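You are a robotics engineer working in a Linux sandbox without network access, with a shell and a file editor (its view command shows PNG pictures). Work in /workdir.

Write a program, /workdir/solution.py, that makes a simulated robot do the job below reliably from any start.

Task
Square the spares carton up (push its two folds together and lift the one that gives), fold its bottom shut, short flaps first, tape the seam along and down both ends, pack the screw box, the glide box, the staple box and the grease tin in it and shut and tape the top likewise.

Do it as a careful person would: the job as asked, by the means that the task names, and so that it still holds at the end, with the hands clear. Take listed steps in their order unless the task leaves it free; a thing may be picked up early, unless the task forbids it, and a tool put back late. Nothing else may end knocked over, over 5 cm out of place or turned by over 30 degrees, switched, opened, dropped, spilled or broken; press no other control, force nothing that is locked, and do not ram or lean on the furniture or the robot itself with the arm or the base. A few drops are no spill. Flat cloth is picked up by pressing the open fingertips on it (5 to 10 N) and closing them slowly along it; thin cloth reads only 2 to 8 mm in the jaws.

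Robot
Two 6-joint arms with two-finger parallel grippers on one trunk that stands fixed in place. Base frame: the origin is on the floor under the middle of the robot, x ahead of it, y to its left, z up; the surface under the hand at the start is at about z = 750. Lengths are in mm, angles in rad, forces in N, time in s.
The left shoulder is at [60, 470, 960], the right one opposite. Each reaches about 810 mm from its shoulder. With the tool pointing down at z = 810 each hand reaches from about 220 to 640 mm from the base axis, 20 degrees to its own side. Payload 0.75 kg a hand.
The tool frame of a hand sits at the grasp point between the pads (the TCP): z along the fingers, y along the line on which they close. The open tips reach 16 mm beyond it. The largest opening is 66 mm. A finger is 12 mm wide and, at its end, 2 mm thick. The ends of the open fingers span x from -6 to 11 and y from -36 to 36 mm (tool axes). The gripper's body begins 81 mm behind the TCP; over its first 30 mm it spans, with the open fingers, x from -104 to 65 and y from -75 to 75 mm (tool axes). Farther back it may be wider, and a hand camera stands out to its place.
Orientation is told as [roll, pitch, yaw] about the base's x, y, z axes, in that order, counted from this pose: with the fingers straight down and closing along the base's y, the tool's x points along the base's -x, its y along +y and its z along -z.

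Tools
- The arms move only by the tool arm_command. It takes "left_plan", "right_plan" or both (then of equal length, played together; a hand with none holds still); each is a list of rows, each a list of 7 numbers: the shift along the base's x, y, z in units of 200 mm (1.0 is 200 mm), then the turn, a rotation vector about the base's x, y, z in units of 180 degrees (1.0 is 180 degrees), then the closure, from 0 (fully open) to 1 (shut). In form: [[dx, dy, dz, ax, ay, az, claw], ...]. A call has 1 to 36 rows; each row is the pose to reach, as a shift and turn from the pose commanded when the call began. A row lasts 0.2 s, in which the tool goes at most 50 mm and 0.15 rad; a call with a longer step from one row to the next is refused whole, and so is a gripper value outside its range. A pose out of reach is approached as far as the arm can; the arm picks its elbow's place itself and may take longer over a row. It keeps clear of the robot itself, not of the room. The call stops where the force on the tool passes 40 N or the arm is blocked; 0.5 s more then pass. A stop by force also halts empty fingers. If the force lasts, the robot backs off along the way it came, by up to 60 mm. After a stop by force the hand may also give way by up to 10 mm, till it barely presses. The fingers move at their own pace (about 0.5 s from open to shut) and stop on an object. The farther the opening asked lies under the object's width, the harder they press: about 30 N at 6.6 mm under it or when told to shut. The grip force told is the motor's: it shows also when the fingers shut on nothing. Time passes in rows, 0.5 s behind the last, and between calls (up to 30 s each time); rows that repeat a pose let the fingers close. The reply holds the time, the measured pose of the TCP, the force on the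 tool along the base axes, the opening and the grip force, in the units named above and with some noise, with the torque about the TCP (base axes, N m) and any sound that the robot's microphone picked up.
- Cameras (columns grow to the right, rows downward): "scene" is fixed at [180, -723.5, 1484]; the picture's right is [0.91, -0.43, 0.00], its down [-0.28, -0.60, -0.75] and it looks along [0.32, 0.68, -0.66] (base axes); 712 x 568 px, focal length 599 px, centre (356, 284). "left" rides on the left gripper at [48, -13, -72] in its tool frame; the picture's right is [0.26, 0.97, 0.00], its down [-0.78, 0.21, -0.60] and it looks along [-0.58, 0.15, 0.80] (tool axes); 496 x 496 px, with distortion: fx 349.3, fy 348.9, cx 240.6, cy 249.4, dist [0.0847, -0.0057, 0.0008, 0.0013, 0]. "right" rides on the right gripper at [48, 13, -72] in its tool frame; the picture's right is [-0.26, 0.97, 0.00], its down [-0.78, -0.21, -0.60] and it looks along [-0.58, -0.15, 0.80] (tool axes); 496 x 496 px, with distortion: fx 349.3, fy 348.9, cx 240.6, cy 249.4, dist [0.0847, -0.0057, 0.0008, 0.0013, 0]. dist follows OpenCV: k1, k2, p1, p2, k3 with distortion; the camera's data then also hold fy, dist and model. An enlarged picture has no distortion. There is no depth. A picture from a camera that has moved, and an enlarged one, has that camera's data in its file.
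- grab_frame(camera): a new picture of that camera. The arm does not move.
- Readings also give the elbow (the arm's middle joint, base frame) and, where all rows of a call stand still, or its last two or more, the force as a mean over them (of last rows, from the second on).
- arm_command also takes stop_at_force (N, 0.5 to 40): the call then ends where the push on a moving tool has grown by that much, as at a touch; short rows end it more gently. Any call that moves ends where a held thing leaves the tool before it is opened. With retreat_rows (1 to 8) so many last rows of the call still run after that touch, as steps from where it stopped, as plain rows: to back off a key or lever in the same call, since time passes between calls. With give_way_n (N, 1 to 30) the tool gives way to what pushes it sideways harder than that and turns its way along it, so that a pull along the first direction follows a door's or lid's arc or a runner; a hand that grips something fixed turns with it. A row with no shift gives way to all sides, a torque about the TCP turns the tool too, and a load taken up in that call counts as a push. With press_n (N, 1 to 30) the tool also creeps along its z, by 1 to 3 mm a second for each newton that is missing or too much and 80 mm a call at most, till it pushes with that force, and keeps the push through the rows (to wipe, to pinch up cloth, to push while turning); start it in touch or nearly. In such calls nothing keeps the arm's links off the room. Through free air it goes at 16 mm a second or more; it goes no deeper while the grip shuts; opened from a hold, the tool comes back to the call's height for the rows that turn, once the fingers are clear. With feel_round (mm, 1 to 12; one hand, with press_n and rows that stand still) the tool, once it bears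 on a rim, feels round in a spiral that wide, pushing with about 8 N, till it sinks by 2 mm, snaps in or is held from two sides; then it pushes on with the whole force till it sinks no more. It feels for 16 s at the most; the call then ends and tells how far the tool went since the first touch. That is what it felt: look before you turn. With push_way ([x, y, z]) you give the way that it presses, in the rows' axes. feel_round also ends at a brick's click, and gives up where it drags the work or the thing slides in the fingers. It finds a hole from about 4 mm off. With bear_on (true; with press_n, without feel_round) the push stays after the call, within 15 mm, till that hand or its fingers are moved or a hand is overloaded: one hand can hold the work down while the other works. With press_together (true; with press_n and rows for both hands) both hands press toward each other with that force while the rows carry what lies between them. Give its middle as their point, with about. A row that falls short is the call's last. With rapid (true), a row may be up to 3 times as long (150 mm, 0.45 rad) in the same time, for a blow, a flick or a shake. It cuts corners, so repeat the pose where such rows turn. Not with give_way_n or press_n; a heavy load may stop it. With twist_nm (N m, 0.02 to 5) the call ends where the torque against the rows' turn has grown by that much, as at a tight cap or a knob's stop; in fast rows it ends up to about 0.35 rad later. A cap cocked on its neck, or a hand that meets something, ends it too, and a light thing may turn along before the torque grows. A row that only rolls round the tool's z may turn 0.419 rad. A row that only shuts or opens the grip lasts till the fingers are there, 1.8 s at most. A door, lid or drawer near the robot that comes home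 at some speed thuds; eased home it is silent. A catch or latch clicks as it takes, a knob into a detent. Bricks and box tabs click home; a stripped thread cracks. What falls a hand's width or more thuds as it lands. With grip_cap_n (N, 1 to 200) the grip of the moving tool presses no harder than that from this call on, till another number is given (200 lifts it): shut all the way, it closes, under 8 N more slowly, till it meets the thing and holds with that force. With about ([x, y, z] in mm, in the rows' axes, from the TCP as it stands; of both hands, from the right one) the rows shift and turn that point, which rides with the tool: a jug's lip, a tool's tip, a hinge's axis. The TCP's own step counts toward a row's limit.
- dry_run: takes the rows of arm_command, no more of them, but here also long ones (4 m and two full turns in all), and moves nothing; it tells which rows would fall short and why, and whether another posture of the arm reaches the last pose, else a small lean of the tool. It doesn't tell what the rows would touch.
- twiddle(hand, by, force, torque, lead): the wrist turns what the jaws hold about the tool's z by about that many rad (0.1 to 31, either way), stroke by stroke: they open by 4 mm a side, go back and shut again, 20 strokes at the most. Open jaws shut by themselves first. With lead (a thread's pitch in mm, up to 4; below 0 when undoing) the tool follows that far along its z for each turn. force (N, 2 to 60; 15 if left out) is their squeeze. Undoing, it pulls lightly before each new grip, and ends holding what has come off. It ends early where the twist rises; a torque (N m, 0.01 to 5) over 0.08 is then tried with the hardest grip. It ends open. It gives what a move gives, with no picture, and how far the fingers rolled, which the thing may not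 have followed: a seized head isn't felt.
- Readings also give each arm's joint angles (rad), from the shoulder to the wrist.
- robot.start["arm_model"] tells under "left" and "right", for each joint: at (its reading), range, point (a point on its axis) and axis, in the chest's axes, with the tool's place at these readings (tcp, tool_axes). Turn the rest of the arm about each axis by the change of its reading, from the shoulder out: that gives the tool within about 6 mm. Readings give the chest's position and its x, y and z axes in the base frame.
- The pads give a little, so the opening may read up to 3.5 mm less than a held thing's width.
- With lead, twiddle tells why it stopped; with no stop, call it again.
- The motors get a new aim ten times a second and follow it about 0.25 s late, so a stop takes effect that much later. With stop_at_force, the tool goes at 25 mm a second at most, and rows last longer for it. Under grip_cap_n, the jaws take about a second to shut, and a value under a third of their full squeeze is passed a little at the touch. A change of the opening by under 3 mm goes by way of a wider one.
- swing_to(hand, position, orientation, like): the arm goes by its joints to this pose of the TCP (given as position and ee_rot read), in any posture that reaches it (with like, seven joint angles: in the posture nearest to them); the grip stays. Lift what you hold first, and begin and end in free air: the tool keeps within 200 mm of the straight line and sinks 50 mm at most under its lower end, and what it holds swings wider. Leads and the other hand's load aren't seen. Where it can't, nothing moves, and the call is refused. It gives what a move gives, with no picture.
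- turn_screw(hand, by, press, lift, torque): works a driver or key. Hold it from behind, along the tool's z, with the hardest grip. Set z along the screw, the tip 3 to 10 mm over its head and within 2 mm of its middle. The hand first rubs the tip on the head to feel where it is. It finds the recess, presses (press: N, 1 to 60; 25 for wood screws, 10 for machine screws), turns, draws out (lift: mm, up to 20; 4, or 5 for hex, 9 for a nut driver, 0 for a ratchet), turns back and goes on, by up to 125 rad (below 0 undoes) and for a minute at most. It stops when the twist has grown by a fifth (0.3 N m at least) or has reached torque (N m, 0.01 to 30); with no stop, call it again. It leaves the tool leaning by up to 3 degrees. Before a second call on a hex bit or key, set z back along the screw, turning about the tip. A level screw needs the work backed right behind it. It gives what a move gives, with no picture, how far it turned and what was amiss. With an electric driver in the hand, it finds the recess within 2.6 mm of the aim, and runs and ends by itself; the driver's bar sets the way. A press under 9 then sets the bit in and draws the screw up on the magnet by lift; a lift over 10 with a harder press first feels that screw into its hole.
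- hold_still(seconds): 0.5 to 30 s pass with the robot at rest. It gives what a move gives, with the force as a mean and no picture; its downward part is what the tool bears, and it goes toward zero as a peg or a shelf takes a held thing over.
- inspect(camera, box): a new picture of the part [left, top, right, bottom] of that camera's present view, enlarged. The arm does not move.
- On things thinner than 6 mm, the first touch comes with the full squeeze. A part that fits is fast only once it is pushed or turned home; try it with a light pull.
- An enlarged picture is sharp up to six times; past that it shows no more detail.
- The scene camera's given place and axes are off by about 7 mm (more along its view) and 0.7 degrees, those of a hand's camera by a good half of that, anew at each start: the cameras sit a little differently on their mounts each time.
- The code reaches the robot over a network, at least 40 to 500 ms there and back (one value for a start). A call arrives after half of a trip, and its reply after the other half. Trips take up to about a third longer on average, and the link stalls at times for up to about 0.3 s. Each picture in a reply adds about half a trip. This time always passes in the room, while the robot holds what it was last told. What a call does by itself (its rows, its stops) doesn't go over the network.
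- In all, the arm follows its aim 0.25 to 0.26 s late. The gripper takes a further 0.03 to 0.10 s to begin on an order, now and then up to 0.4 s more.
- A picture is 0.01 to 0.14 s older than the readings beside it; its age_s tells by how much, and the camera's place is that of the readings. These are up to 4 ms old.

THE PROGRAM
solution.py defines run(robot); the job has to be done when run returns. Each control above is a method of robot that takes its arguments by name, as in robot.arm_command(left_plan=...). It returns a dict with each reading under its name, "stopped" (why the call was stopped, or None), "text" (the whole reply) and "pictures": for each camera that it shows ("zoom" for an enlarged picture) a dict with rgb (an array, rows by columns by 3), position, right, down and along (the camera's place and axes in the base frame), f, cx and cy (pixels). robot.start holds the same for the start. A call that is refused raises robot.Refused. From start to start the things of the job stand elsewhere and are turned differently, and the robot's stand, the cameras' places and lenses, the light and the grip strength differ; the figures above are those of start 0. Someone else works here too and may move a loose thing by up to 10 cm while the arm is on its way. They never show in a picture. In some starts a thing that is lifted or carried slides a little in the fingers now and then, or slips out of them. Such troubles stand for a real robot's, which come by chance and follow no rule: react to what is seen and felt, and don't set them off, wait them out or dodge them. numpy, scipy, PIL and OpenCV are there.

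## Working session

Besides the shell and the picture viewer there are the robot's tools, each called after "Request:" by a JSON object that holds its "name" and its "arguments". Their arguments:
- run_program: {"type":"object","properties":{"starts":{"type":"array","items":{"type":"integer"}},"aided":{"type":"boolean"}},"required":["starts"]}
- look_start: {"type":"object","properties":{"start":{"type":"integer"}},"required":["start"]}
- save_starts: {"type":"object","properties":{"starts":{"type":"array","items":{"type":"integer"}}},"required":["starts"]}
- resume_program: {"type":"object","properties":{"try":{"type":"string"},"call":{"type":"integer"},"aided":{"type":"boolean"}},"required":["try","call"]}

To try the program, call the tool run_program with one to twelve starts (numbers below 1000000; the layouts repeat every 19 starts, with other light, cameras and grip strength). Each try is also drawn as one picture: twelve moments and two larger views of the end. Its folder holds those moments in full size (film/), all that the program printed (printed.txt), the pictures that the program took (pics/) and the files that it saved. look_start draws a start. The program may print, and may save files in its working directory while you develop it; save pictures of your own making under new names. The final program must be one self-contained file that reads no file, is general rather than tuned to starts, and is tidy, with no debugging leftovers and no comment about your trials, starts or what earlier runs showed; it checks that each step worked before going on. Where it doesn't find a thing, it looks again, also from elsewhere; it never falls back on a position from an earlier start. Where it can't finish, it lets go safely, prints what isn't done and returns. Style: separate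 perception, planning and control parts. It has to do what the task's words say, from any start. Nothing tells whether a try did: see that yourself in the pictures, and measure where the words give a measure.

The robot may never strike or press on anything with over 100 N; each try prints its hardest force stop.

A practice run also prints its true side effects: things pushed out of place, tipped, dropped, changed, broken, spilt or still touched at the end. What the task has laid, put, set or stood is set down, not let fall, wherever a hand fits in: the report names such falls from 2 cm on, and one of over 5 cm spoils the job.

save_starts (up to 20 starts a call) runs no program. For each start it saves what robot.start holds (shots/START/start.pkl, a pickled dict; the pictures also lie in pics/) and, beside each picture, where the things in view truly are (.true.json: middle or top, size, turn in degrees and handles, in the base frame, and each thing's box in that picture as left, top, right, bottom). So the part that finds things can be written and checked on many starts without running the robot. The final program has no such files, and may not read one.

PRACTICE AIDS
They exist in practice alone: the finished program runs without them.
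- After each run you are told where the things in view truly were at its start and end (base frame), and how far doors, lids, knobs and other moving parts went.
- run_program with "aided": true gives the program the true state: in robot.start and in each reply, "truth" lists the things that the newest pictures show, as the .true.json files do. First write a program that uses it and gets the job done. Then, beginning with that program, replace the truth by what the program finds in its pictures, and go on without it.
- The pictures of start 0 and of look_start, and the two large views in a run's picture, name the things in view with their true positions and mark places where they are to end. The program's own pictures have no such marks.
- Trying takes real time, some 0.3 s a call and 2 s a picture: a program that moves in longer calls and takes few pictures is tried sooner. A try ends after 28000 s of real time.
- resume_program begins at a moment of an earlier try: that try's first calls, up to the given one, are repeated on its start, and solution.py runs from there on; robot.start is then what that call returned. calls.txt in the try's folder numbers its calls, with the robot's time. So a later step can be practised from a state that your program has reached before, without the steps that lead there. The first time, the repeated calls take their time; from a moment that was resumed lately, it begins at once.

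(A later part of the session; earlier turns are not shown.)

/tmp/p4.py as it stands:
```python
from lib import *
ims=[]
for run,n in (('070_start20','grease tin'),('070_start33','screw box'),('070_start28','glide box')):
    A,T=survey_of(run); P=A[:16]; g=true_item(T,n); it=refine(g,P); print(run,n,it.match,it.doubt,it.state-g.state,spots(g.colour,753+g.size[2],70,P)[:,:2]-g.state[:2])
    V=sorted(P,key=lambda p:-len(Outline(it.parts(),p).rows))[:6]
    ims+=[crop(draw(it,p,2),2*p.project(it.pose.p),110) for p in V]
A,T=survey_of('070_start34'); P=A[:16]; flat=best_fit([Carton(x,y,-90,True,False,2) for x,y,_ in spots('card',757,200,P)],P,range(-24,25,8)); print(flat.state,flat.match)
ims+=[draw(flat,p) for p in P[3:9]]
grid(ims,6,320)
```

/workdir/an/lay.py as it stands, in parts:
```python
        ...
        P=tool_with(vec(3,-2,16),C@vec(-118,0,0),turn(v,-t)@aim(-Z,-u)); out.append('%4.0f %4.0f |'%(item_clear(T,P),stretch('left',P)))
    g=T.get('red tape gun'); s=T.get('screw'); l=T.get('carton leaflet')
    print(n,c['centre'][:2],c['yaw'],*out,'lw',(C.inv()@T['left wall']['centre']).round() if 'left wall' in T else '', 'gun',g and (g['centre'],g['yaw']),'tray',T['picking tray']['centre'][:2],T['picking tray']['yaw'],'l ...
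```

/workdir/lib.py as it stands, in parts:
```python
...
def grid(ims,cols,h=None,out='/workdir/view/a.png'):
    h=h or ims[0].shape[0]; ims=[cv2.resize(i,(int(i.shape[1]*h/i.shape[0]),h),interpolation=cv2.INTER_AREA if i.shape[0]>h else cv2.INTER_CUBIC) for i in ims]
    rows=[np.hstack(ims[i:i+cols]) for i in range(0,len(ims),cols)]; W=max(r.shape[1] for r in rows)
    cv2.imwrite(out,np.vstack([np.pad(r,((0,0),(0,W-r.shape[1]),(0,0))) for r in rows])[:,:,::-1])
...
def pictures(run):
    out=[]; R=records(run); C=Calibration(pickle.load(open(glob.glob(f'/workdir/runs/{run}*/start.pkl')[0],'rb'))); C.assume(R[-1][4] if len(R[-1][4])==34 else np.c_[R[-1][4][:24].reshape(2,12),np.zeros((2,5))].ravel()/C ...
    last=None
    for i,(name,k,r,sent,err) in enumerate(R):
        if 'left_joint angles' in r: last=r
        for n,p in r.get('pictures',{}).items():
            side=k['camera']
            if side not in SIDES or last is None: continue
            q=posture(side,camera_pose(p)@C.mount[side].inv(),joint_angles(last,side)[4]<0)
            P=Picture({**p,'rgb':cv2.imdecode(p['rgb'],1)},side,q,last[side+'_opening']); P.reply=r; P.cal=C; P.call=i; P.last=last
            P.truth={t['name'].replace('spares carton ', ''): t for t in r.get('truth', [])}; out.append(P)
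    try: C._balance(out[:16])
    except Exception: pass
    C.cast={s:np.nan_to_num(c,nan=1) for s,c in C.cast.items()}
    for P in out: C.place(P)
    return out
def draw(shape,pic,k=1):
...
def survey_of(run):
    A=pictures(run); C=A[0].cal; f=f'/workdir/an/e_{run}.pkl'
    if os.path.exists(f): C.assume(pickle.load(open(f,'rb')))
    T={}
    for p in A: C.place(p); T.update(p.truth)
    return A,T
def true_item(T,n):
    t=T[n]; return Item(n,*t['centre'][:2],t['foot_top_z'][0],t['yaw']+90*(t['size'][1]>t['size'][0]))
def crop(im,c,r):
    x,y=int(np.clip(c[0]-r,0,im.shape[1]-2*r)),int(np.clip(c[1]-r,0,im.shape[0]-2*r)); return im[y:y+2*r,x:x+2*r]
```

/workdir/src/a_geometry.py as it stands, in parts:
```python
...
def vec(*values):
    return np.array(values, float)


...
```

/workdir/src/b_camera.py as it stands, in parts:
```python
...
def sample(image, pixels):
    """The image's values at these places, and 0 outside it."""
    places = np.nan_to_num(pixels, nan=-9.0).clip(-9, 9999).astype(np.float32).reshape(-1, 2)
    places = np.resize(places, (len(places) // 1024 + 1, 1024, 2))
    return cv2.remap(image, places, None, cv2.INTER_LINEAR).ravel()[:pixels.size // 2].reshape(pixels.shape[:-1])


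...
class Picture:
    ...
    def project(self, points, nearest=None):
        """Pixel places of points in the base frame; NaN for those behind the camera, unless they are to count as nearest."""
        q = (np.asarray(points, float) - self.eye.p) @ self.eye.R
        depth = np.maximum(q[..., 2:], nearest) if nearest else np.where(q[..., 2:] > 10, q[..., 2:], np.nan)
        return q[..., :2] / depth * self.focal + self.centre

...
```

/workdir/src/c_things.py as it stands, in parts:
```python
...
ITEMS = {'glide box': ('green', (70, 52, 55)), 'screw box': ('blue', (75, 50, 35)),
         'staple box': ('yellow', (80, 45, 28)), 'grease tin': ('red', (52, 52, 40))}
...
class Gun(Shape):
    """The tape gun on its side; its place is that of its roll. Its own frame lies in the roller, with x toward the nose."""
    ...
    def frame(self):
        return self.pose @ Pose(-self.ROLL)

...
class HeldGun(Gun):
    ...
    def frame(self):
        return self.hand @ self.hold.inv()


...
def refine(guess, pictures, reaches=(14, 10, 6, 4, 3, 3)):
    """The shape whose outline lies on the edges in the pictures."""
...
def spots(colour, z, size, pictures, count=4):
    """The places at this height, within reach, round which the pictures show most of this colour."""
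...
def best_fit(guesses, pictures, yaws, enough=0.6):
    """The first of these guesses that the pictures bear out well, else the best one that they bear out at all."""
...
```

View /workdir/view/a.png

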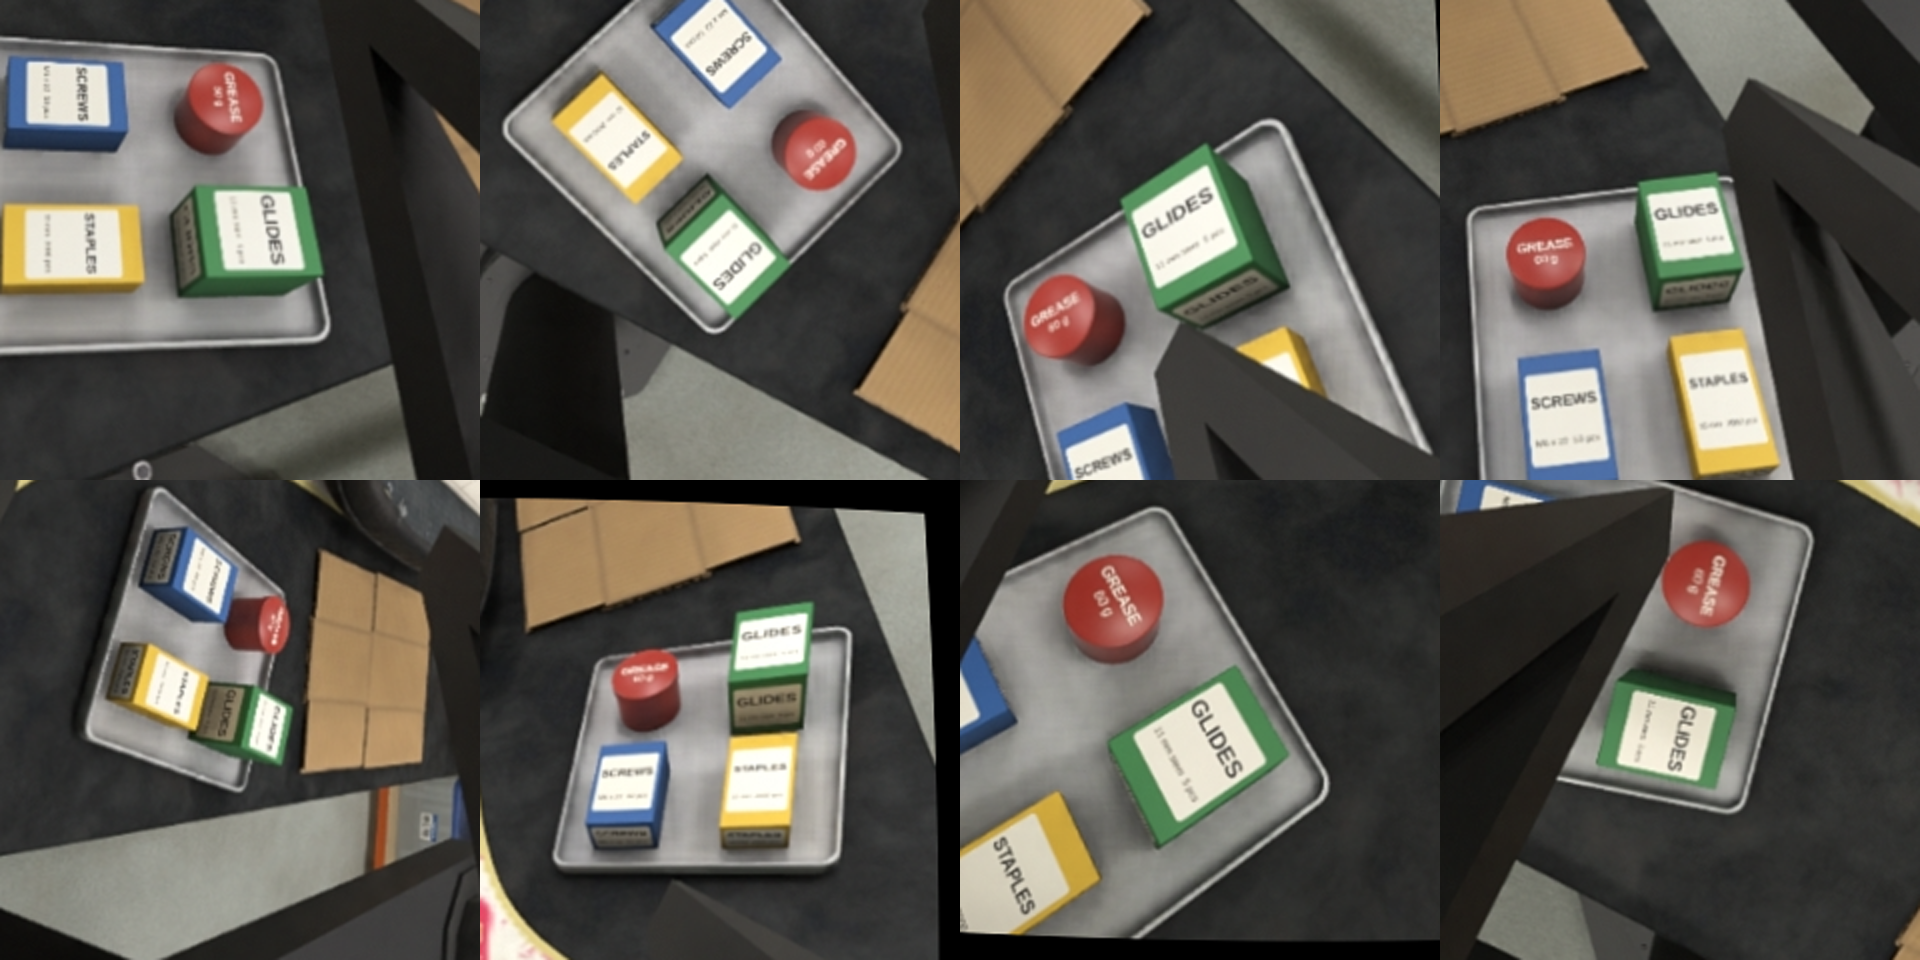

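```bash
cd /workdir && sed -i 's/^def crop(im,c,r):/def crop(im,c,r):\n    c=np.nan_to_num(c)/' lib.py && rm view/a.png && ./py /tmp/p4.py | tail -1
```

```text
[ 357.1  -239.46  749.81  -89.23   -0.12    0.06    0.01    0.2    -0.01] 0.7496636487138068
```

View /workdir/view/a.png

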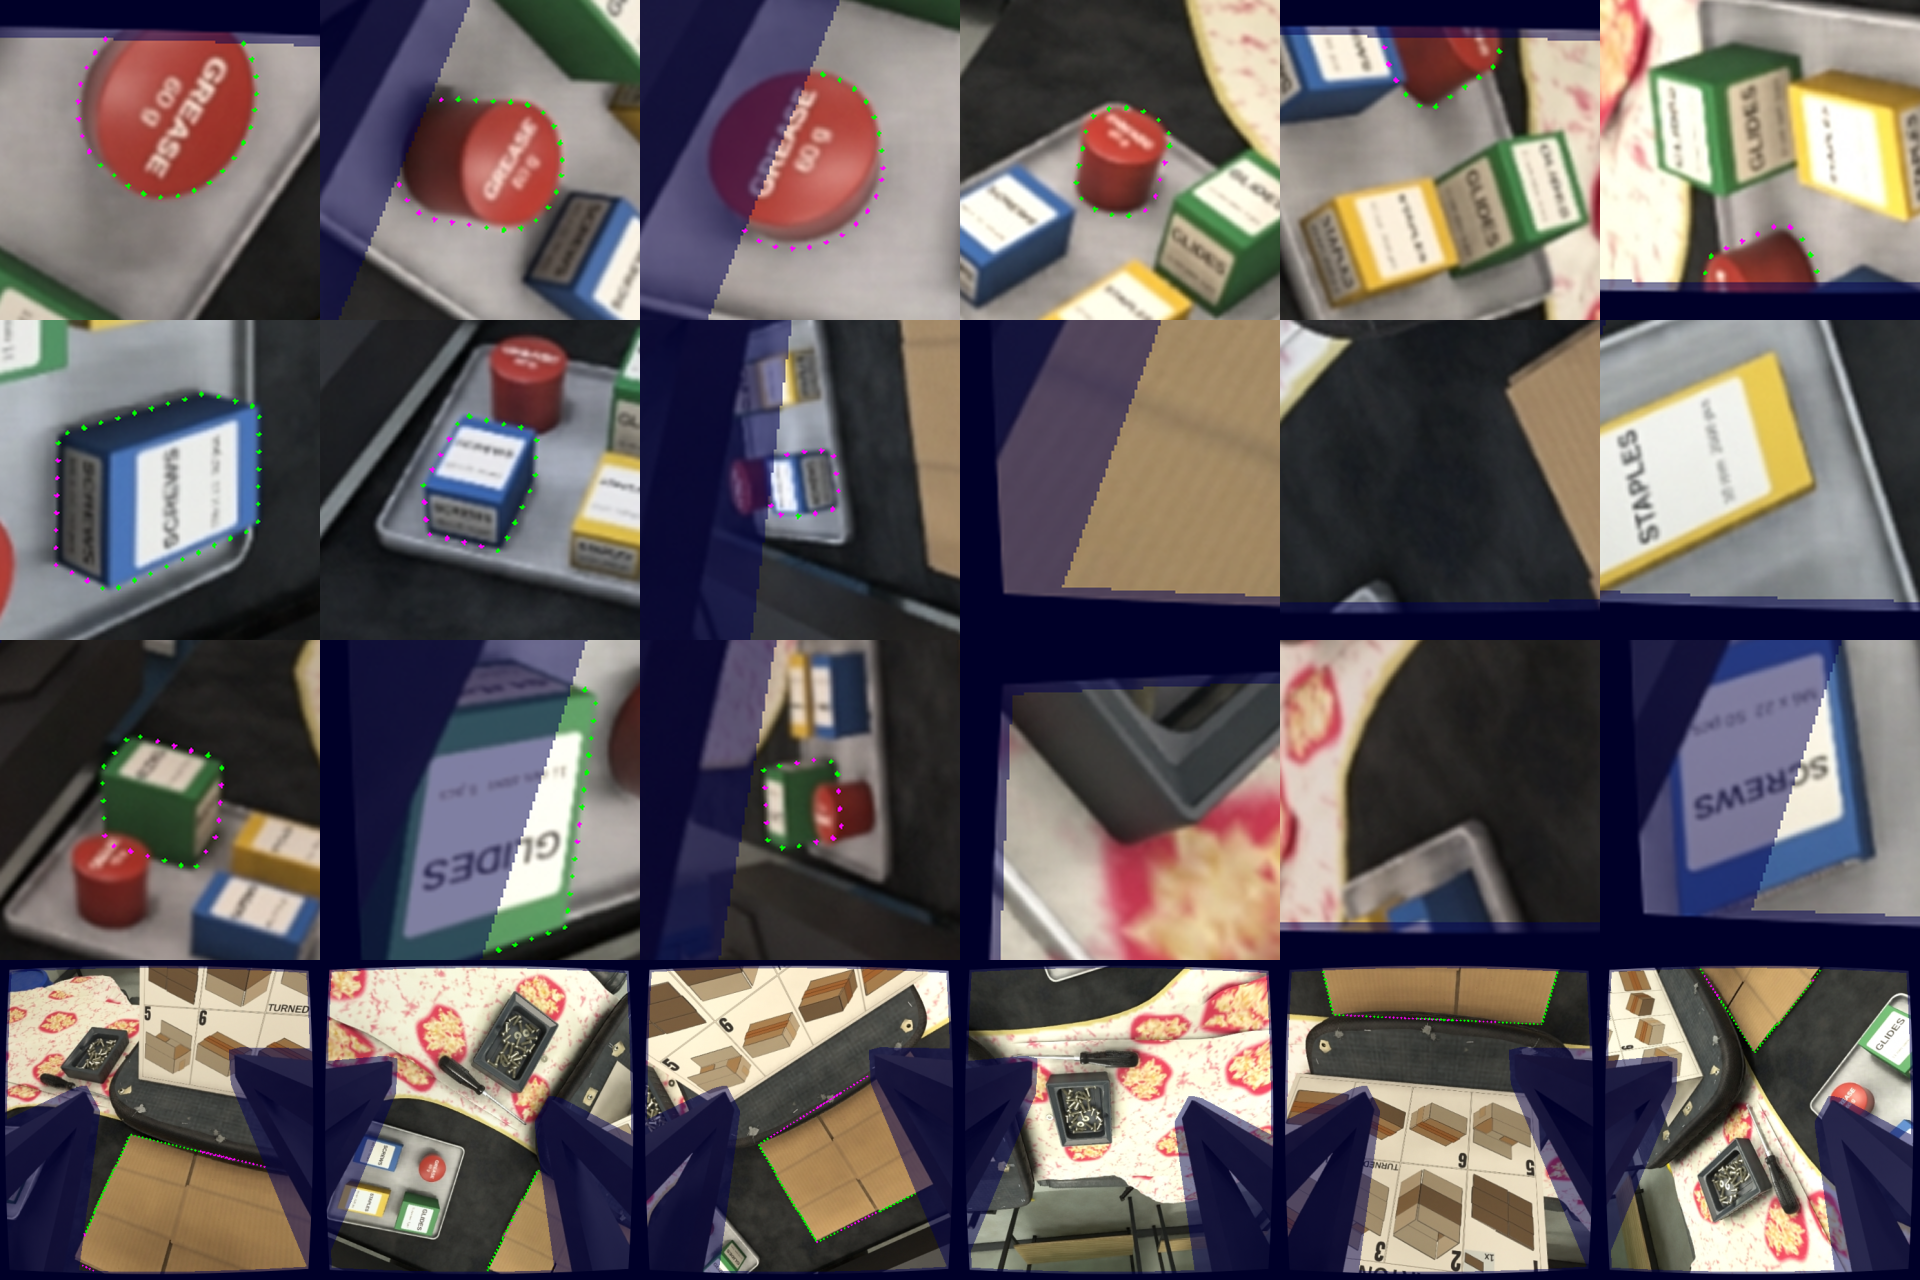

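```bash
cd /workdir && cat an/lay.py | cut -c1-600; cat > /tmp/p5.py <<'E'
from lib import *
def ortho(P,z,xs,ys):
    g=np.stack([*np.meshgrid(xs,ys),np.full((len(ys),len(xs)),z)],-1); ims=[];W=[]
    for p in P:
        px=p.project(g); w=sample(p.clear,px); ims.append(np.stack([sample(p.rgb[:,:,c].astype(np.float32)/p.cast[c],px) for c in range(3)],-1)); W.append(w>.99)
    return np.array(ims),np.array(W)
out=[]
for run in ('070_start34','070_start21','070_start24'):
    A,T=survey_of(run); print(run,T.get('red tape gun',{}).get('centre'),T['spares carton']['centre'])
    xs,ys=np.arange(700,100,-2.),np.arange(300,-650,-2.)
    for z in (750,822):
        I,W=ortho(A[:20],z,xs,ys); I[~W]=np.nan
        m=np.nan_to_num(np.nanmedian(I,0)); m=(255*(m/255).clip(0,1)**.6).astype(np.uint8).transpose(1,0,2).copy()
        for x in range(200,700,100): cv2.line(m,(0,(700-x)//2),(12,(700-x)//2),(255,0,0)); cv2.putText(m,str(x),(12,(700-x)//2+4),0,.4,(255,0,0))
        for y in range(-600,300,100): cv2.putText(m,str(y),((300-y)//2-10,295),0,.35,(255,255,0))
        out.append(m)
grid(out[::2]+out[1::2],3,400)
E
./py /tmp/p5.py 2>/dev/null
```

```text
exec(open('/workdir/lib.py').read())
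LAY=[]
for n in range(19):
    T={}
    for f in glob.glob(f'shots/{n}/pics/*.true.json'):
        j=json.load(open(f)); j=j if isinstance(j,list) else j.get('things',j)
        T.update({t['name'].replace('spares carton ',''):t for t in j})
    if 'spares carton' not in T: T['spares carton']=dict(centre=[445,-66,752],yaw=-93)
    LAY.append(T)
SIZE={'screw box':(75,50,35),'glide box':(70,52,55),'staple box':(80,45,28),'grease tin':(52,52,40)}
HANDPTS=np.array([(x,y,z) for x in (-33,0,38) for y in np.linspace(-75,75,9) for z in (-78,-103)]+[(65,y,z) for y in (-25,0,25) for z in (-72,-95)]+[(-108,y,z) for y in (-25,25) for z in (-100,-143)]+[(x,y,z) for x in (-35,35) for y in (-35,35) for z in (-140,-200,-240)])
def item_clear(T,P,extra=()):
    pts=P@np.vstack([HANDPTS,*extra]); best=999
    for n,s in SIZE.items():
        t=T[n]; q=level(*t['centre'],t['yaw']).inv()@pts; d=np.abs(q)-np.array(t['size'])/2
        best=min(best,(np.linalg.norm(np.maximum(d,0),axis=1)+np.minimum(d.max(1),0)).min())
    return best
if __name__=='__main__' and len(sys.argv)>1:
  print(LAY[0]['glide box'],LAY[0]['picking tray'])
  for n,T in enumerate(LAY):
    c=T['spares carton']; C=level(*c['centre'][:2],750,c['yaw']); u,v=C.R[:,0],C.R[:,1]; out=[]
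    for t in (30,25,20):
        P=tool_with(vec(3,-2,16),C@vec(-118,0,0),turn(v,-t)@aim(-Z,-u)); out.append('%4.0f %4.0f |'%(item_clear(T,P),stretch('left',P)))
    g=T.get('red tape gun'); s=T.get('screw'); l=T.get('carton leaflet')
    print(n,c['centre'][:2],c['yaw'],*out,'lw',(C.inv()@T['left wall']['centre']).round() if 'left wall' in T else '', 'gun',g and (g['centre'],g['yaw']),'tray',T['picking tray']['centre'][:2],T['picking tray']['yaw'],'leaf',l and l['centre'][:2])
070_start34 [359.0, -579.0, 779.0] [362.0, -162.0, 752.0]
070_start21 [409.0, -430.0, 779.0] [341.0, 27.0, 752.0]
070_start24 [459.0, -480.0, 779.0] [445.0, -66.0, 752.0]
```

View /workdir/view/a.png

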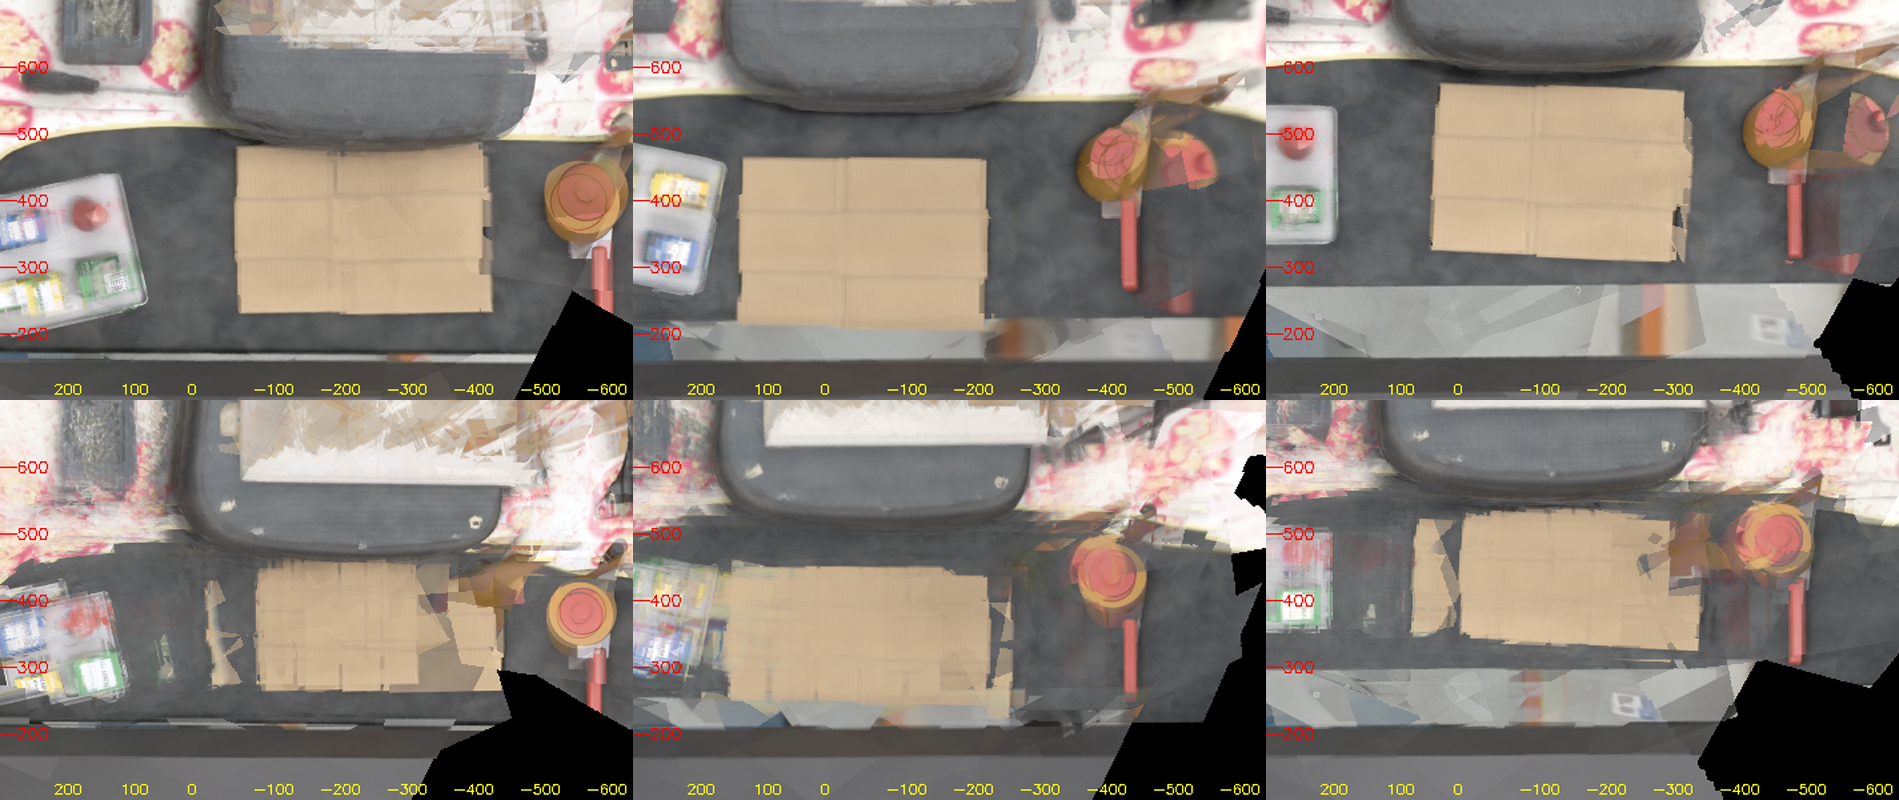

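```bash
cd /workdir
cat > /tmp/p6.py <<'E'
from lib import *
ims=[]
for k,run in enumerate(os.path.basename(d) for d in sorted(glob.glob('runs/070_*'))):
    A,T=survey_of(run); P=[A[17],A[19]]; t0=time.time()
    sp=spots('orange',804,110,A[1:16:2]+P)
    g=best_fit([Gun(x,y,750,0) for x,y,_ in sp],P,range(-30,31,10),.4)
    t=T['red tape gun']
    s=''
    for n,(col,size) in ITEMS.items():
        it=refine(true_item(T,n),[A[16],A[18]]); s+=' %.2f'%it.match
    print(run,t['centre'],len(sp),g and (g.frame@vec(-141.5,50.5,0)-t['centre'],round(g.state[3],1),round(g.match,2),round(g.doubt,1)),'%.1f'%(time.time()-t0),s)
    if k in (0,3,5,9): ims+=[draw(g,p) for p in P]
grid(ims,4,480)
E
./py /tmp/p6.py
```

```text
070_start20 [460.0, -580.0, 779.0] 1 (array([-5.61, -2.12, -1.82]), np.float64(0.7), np.float64(0.85), np.float64(0.6)) 0.5  0.94 0.76 0.64 0.62
070_start21 [409.0, -430.0, 779.0] 1 (array([ 5.6 ,  5.47, -0.74]), np.float64(1.3), np.float64(0.84), np.float64(0.7)) 0.4  0.90 0.68 0.63 0.58
070_start23 [457.0, -579.0, 779.0] 1 (array([-2.76, -0.25, -0.89]), np.float64(1.3), np.float64(0.82), np.float64(0.8)) 0.4  0.93 0.49 0.53 0.57
070_start24 [459.0, -480.0, 779.0] 1 (array([ 7.21,  6.24, -1.  ]), np.float64(1.2), np.float64(0.87), np.float64(0.7)) 0.5  0.84 0.85 0.88 0.63
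070_start27 [409.0, -530.0, 779.0] 2 (array([ 3.36,  0.2 , -0.44]), np.float64(0.7), np.float64(0.82), np.float64(0.7)) 0.5  0.78 0.73 0.72 0.49
070_start28 [359.0, -430.0, 779.0] 3 (array([ 7.14,  0.7 , -0.31]), np.float64(0.8), np.float64(0.86), np.float64(0.8)) 0.5  0.70 0.60 0.66 0.57
070_start29 [359.0, -480.0, 779.0] 2 (array([ 0.31, -1.29, -1.83]), np.float64(0.7), np.float64(0.84), np.float64(0.7)) 0.4  0.89 0.56 0.60 0.55
070_start31 [405.0, -426.0, 779.0] 1 (array([-4.16,  1.56, -0.02]), np.float64(0.4), np.float64(0.85), np.float64(0.8)) 0.5  0.75 0.69 0.63 0.59
070_start33 [359.0, -430.0, 779.0] 3 (array([-5.98, -3.55, -1.4 ]), np.float64(0.3), np.float64(0.86), np.float64(0.7)) 0.5  0.88 0.52 0.58 0.57
070_start34 [359.0, -579.0, 779.0] 2 (array([-5.63, -1.1 , -3.9 ]), np.float64(0.8), np.float64(0.81), np.float64(0.6)) 0.5  0.97 0.90 0.95 0.58
```

View /workdir/view/a.png

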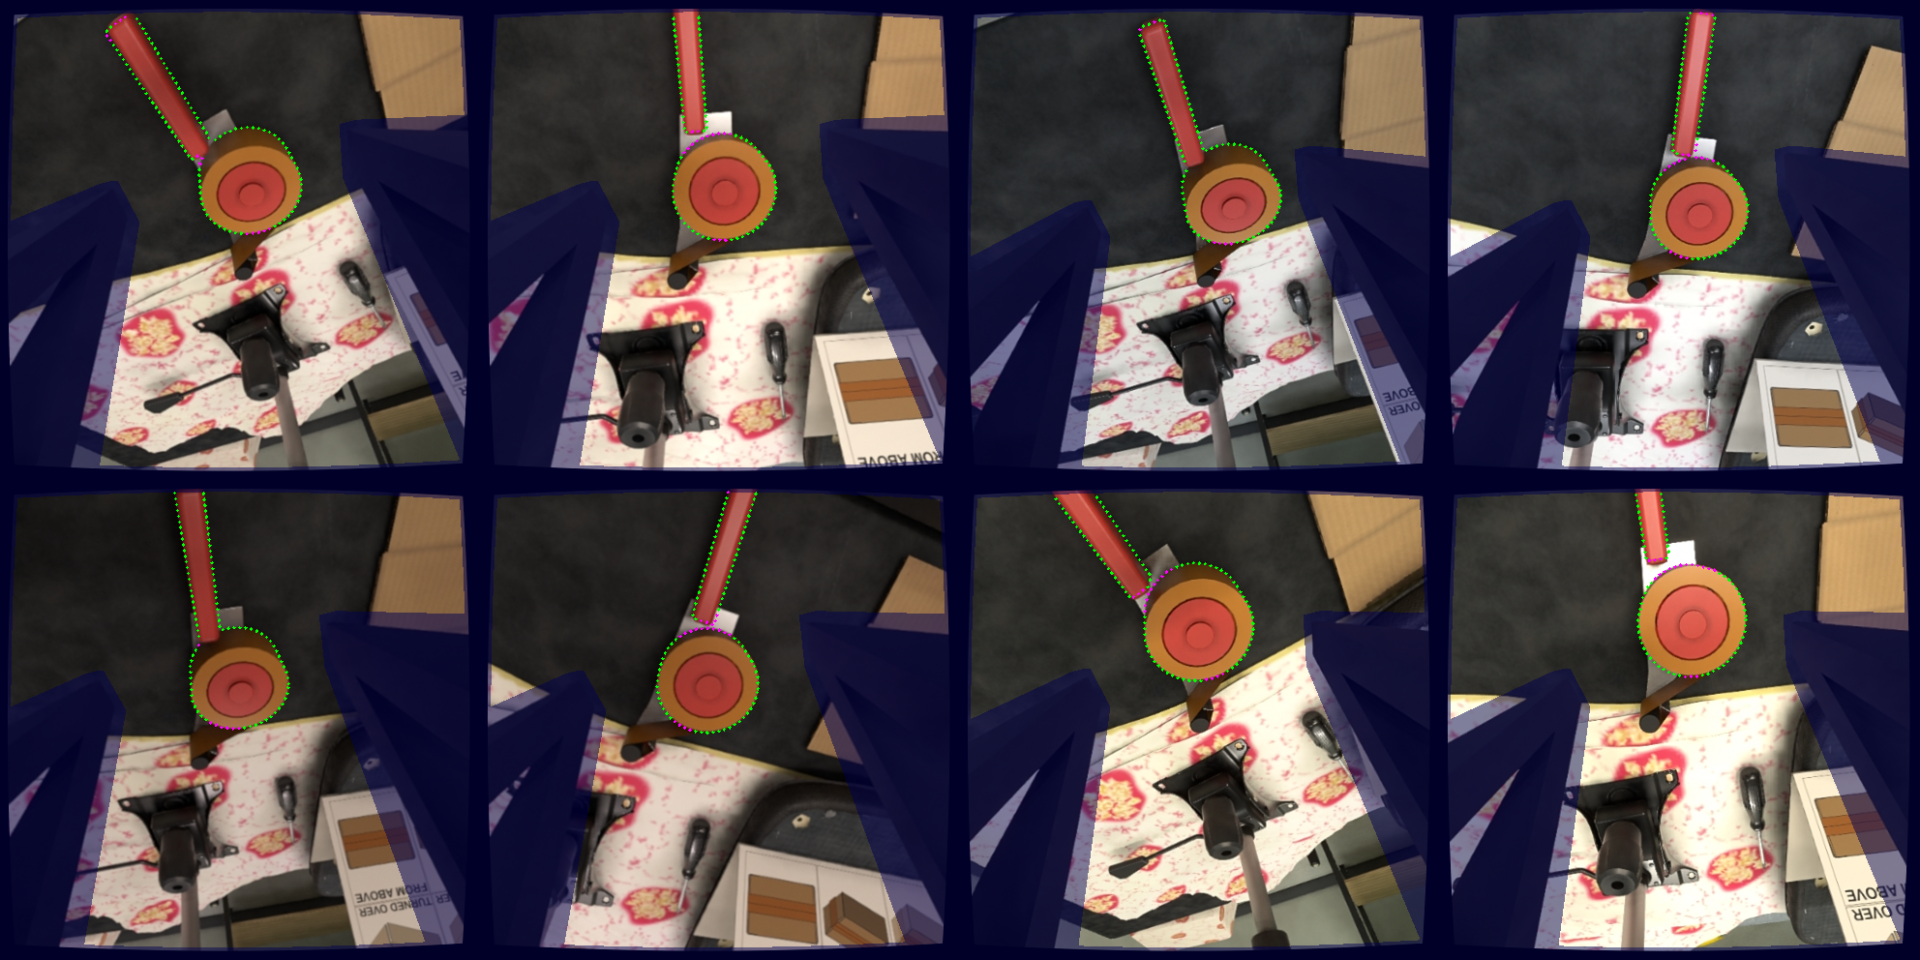

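```bash
cd /workdir && grep -n "want\|^H \|~" runs/069_start3/log.txt | tail -26 | cut -c1-175; grep -n "^H " runs/06[0-9]*/log.txt; grep -h "pinch\|tips" runs/069_start3/log.txt | sed -n '1,60p' | grep -A1 pinch | cut -c1-170
```

```text
106:     want 150,-30,23,0,0 lead 0,6,5 read 143,-7,-32 TRUE 146,-7,-35 lean 24 yaw -0.9 tilt 0.1 F 9,11,-5 M [-0.2, -0.2, -0.0] slip 0,0,1 left -25,0,0 8,-2,15
108:     want 136,-43,23,0,0 lead -1,8,7 read 129,-2,-41 TRUE 130,0,-42 lean 25 yaw -1.0 tilt -0.1 F 9,10,-6 M [-0.2, -0.2, 0.0] slip 0,0,1 left -25,0,0 7,-3,15
109:      ~ 755.4 heard: rip
111:     want 126,-45,23,-6,0 lead -1,6,6 read 98,9,-26 TRUE 126,5,-47 lean 21 yaw 1.9 tilt -2.0 F 7,2,0 M [-0.1, 0.1, 1.4] slip -5,-1,10 left -25,0,0 5,-2,16
112:      ~ 758.3 heard: rip, rip
114:     want 126,2,23,-4,1 lead -1,0,-2 read 89,14,30 TRUE 94,18,18 lean 28 yaw -2.6 tilt -3.0 F 4,2,-8 M [0.1, 0.3, 0.2] slip -3,1,4 left -25,0,0 7,-2,15
115:      ~ 763.0 heard: rip
117:     want 90,18,-4,0,0 lead 4,3,0 read 78,-4,16 TRUE 85,3,11 lean -3 yaw -1.1 tilt -3.0 F 1,10,2 M [0.0, -0.3, -0.2] slip 0,2,2 left -25,0,-1 7,-3,15
119:     want 78,12,-9,0,-9 lead 0,0,0 read 80,4,15 TRUE 86,5,10 lean -9 yaw -1.4 tilt -1.9 F 2,2,14 M [-0.1, 0.1, -0.0] slip 1,0,1 left -25,0,-1 7,-2,13
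120:      ~ 768.0 heard: rip
122:     want 24,12,-9,0,-9 lead -1,0,0 read 20,1,14 TRUE 26,-3,10 lean -9 yaw -1.3 tilt -0.0 F 3,-5,3 M [-0.2, 0.1, -0.0] slip 1,-2,1 left -25,0,-1 5,-1,15
123:      ~ 782.2 heard: rip, rip
125:     want -88,12,-9,0,-9 lead 0,0,0 read -93,0,14 TRUE -87,-1,10 lean -9 yaw -1.2 tilt 0.1 F 7,-5,6 M [-0.2, -0.1, -0.1] slip 1,-1,1 left -62,59,0 2,0,21
126:      ~ 783.9 heard: rip
128:     want -100,12,-9,0,-6 lead 1,-1,0 read -105,2,15 TRUE -99,-1,10 lean -9 yaw -1.2 tilt 0.0 F 6,-4,6 M [-0.1, -0.1, -0.0] slip 1,-2,1 left -62,59,0 2,1,20
130:     want -136,-12,-54,0,0 lead 5,5,11 read -133,-2,-20 TRUE -126,4,-28 lean -55 yaw 4.2 tilt 0.0 F 12,-8,-3 M [-0.1, -0.2, -0.7] slip 2,0,-1 left -62,59,1 2,0,21
131:      ~ 794.1 heard: rip
133:     want -126,-18,-54,6,0 lead 5,8,15 read -112,14,0 TRUE -128,1,-32 lean -50 yaw -1.9 tilt -3.0 F -24,9,-6 M [0.3, 0.1, -1.6] slip 12,-6,-9 left -62,59,1 1,0,21
134:      ~ 796.0 heard: rip
136:     want -126,-36,-54,6,0 lead 5,9,13 read -110,17,-10 TRUE -127,1,-45 lean -50 yaw -4.0 tilt -3.9 F -9,0,1 M [0.2, -0.1, -1.5] slip 15,-8,-10 left -62,59,1 2,-1,21
137:      ~ 798.1 heard: snap, rip
139:     want -126,-64,-54,6,0 lead 5,10,13 read -109,17,-40 TRUE -126,1,-75 lean -50 yaw -3.7 tilt -3.9 F -10,-1,1 M [0.2, -0.1, -1.5] slip 15,-7,-10 left -62,59,1 2,0,21
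140:      ~ 800.2 heard: snap
142:     want -126,-64,-42,6,0 lead 5,7,6 read -104,23,-35 TRUE -129,4,-68 lean -39 yaw -3.1 tilt -2.9 F -21,7,-4 M [0.3, 0.2, -0.9] slip 15,-8,-11 left -62,59,1 2,0,20
144:     want -126,-54,-32,5,0 lead 5,3,0 read -105,23,-31 TRUE -136,5,-58 lean -29 yaw -3.2 tilt -2.9 F -19,7,-1 M [0.3, 0.3, -0.7] slip 15,-8,-11 left -62,59,1 1,0,21
146:     want -156,-50,-30,0,0 lead 4,3,5 read -147,4,-55 TRUE -162,2,-73 lean -26 yaw -5.4 tilt -1.9 F 11,-7,-5 M [-0.1, 0.3, -0.3] slip 8,-3,-6 left -62,59,0 1,0,20
runs/060_start3/log.txt:8:H [-201.1, 31.7, -16.6] [2.3, -1.5, 0.3]
runs/061_start3/log.txt:4:H [-204.1, 31.1, -16.7] [2.8, -0.9, 0.6]
runs/063_start3/log.txt:4:H [-203.1, 32.1, -17.5] [2.6, -1.0, 0.5]
runs/064_start3/log.txt:4:H [-203.2, 31.8, -17.3] [2.6, -1.0, 0.6]
runs/065_start3/log.txt:4:H [-203.3, 31.7, -16.8] [2.7, -1.0, 0.6]
runs/068_start3/log.txt:102:H [-202.5, 32.0, -16.0] [-0.8, -1.5, 0.6]
runs/069_start3/log.txt:102:H [-204.2, 31.2, -16.3] [0.9, -2.1, 1.1]
  snap 23 pinch bbf=90 btf=-18 fbf=90 ftf=-20 lbf=90 ltf=92 lw=89 rbf=90 rtf=161 | ton 393,-116,800 y-54 t90
     tips ['-98,17,32', '102,16,-2'] F ['9,-3,12', '-1,1,-2'] o 66,19
```

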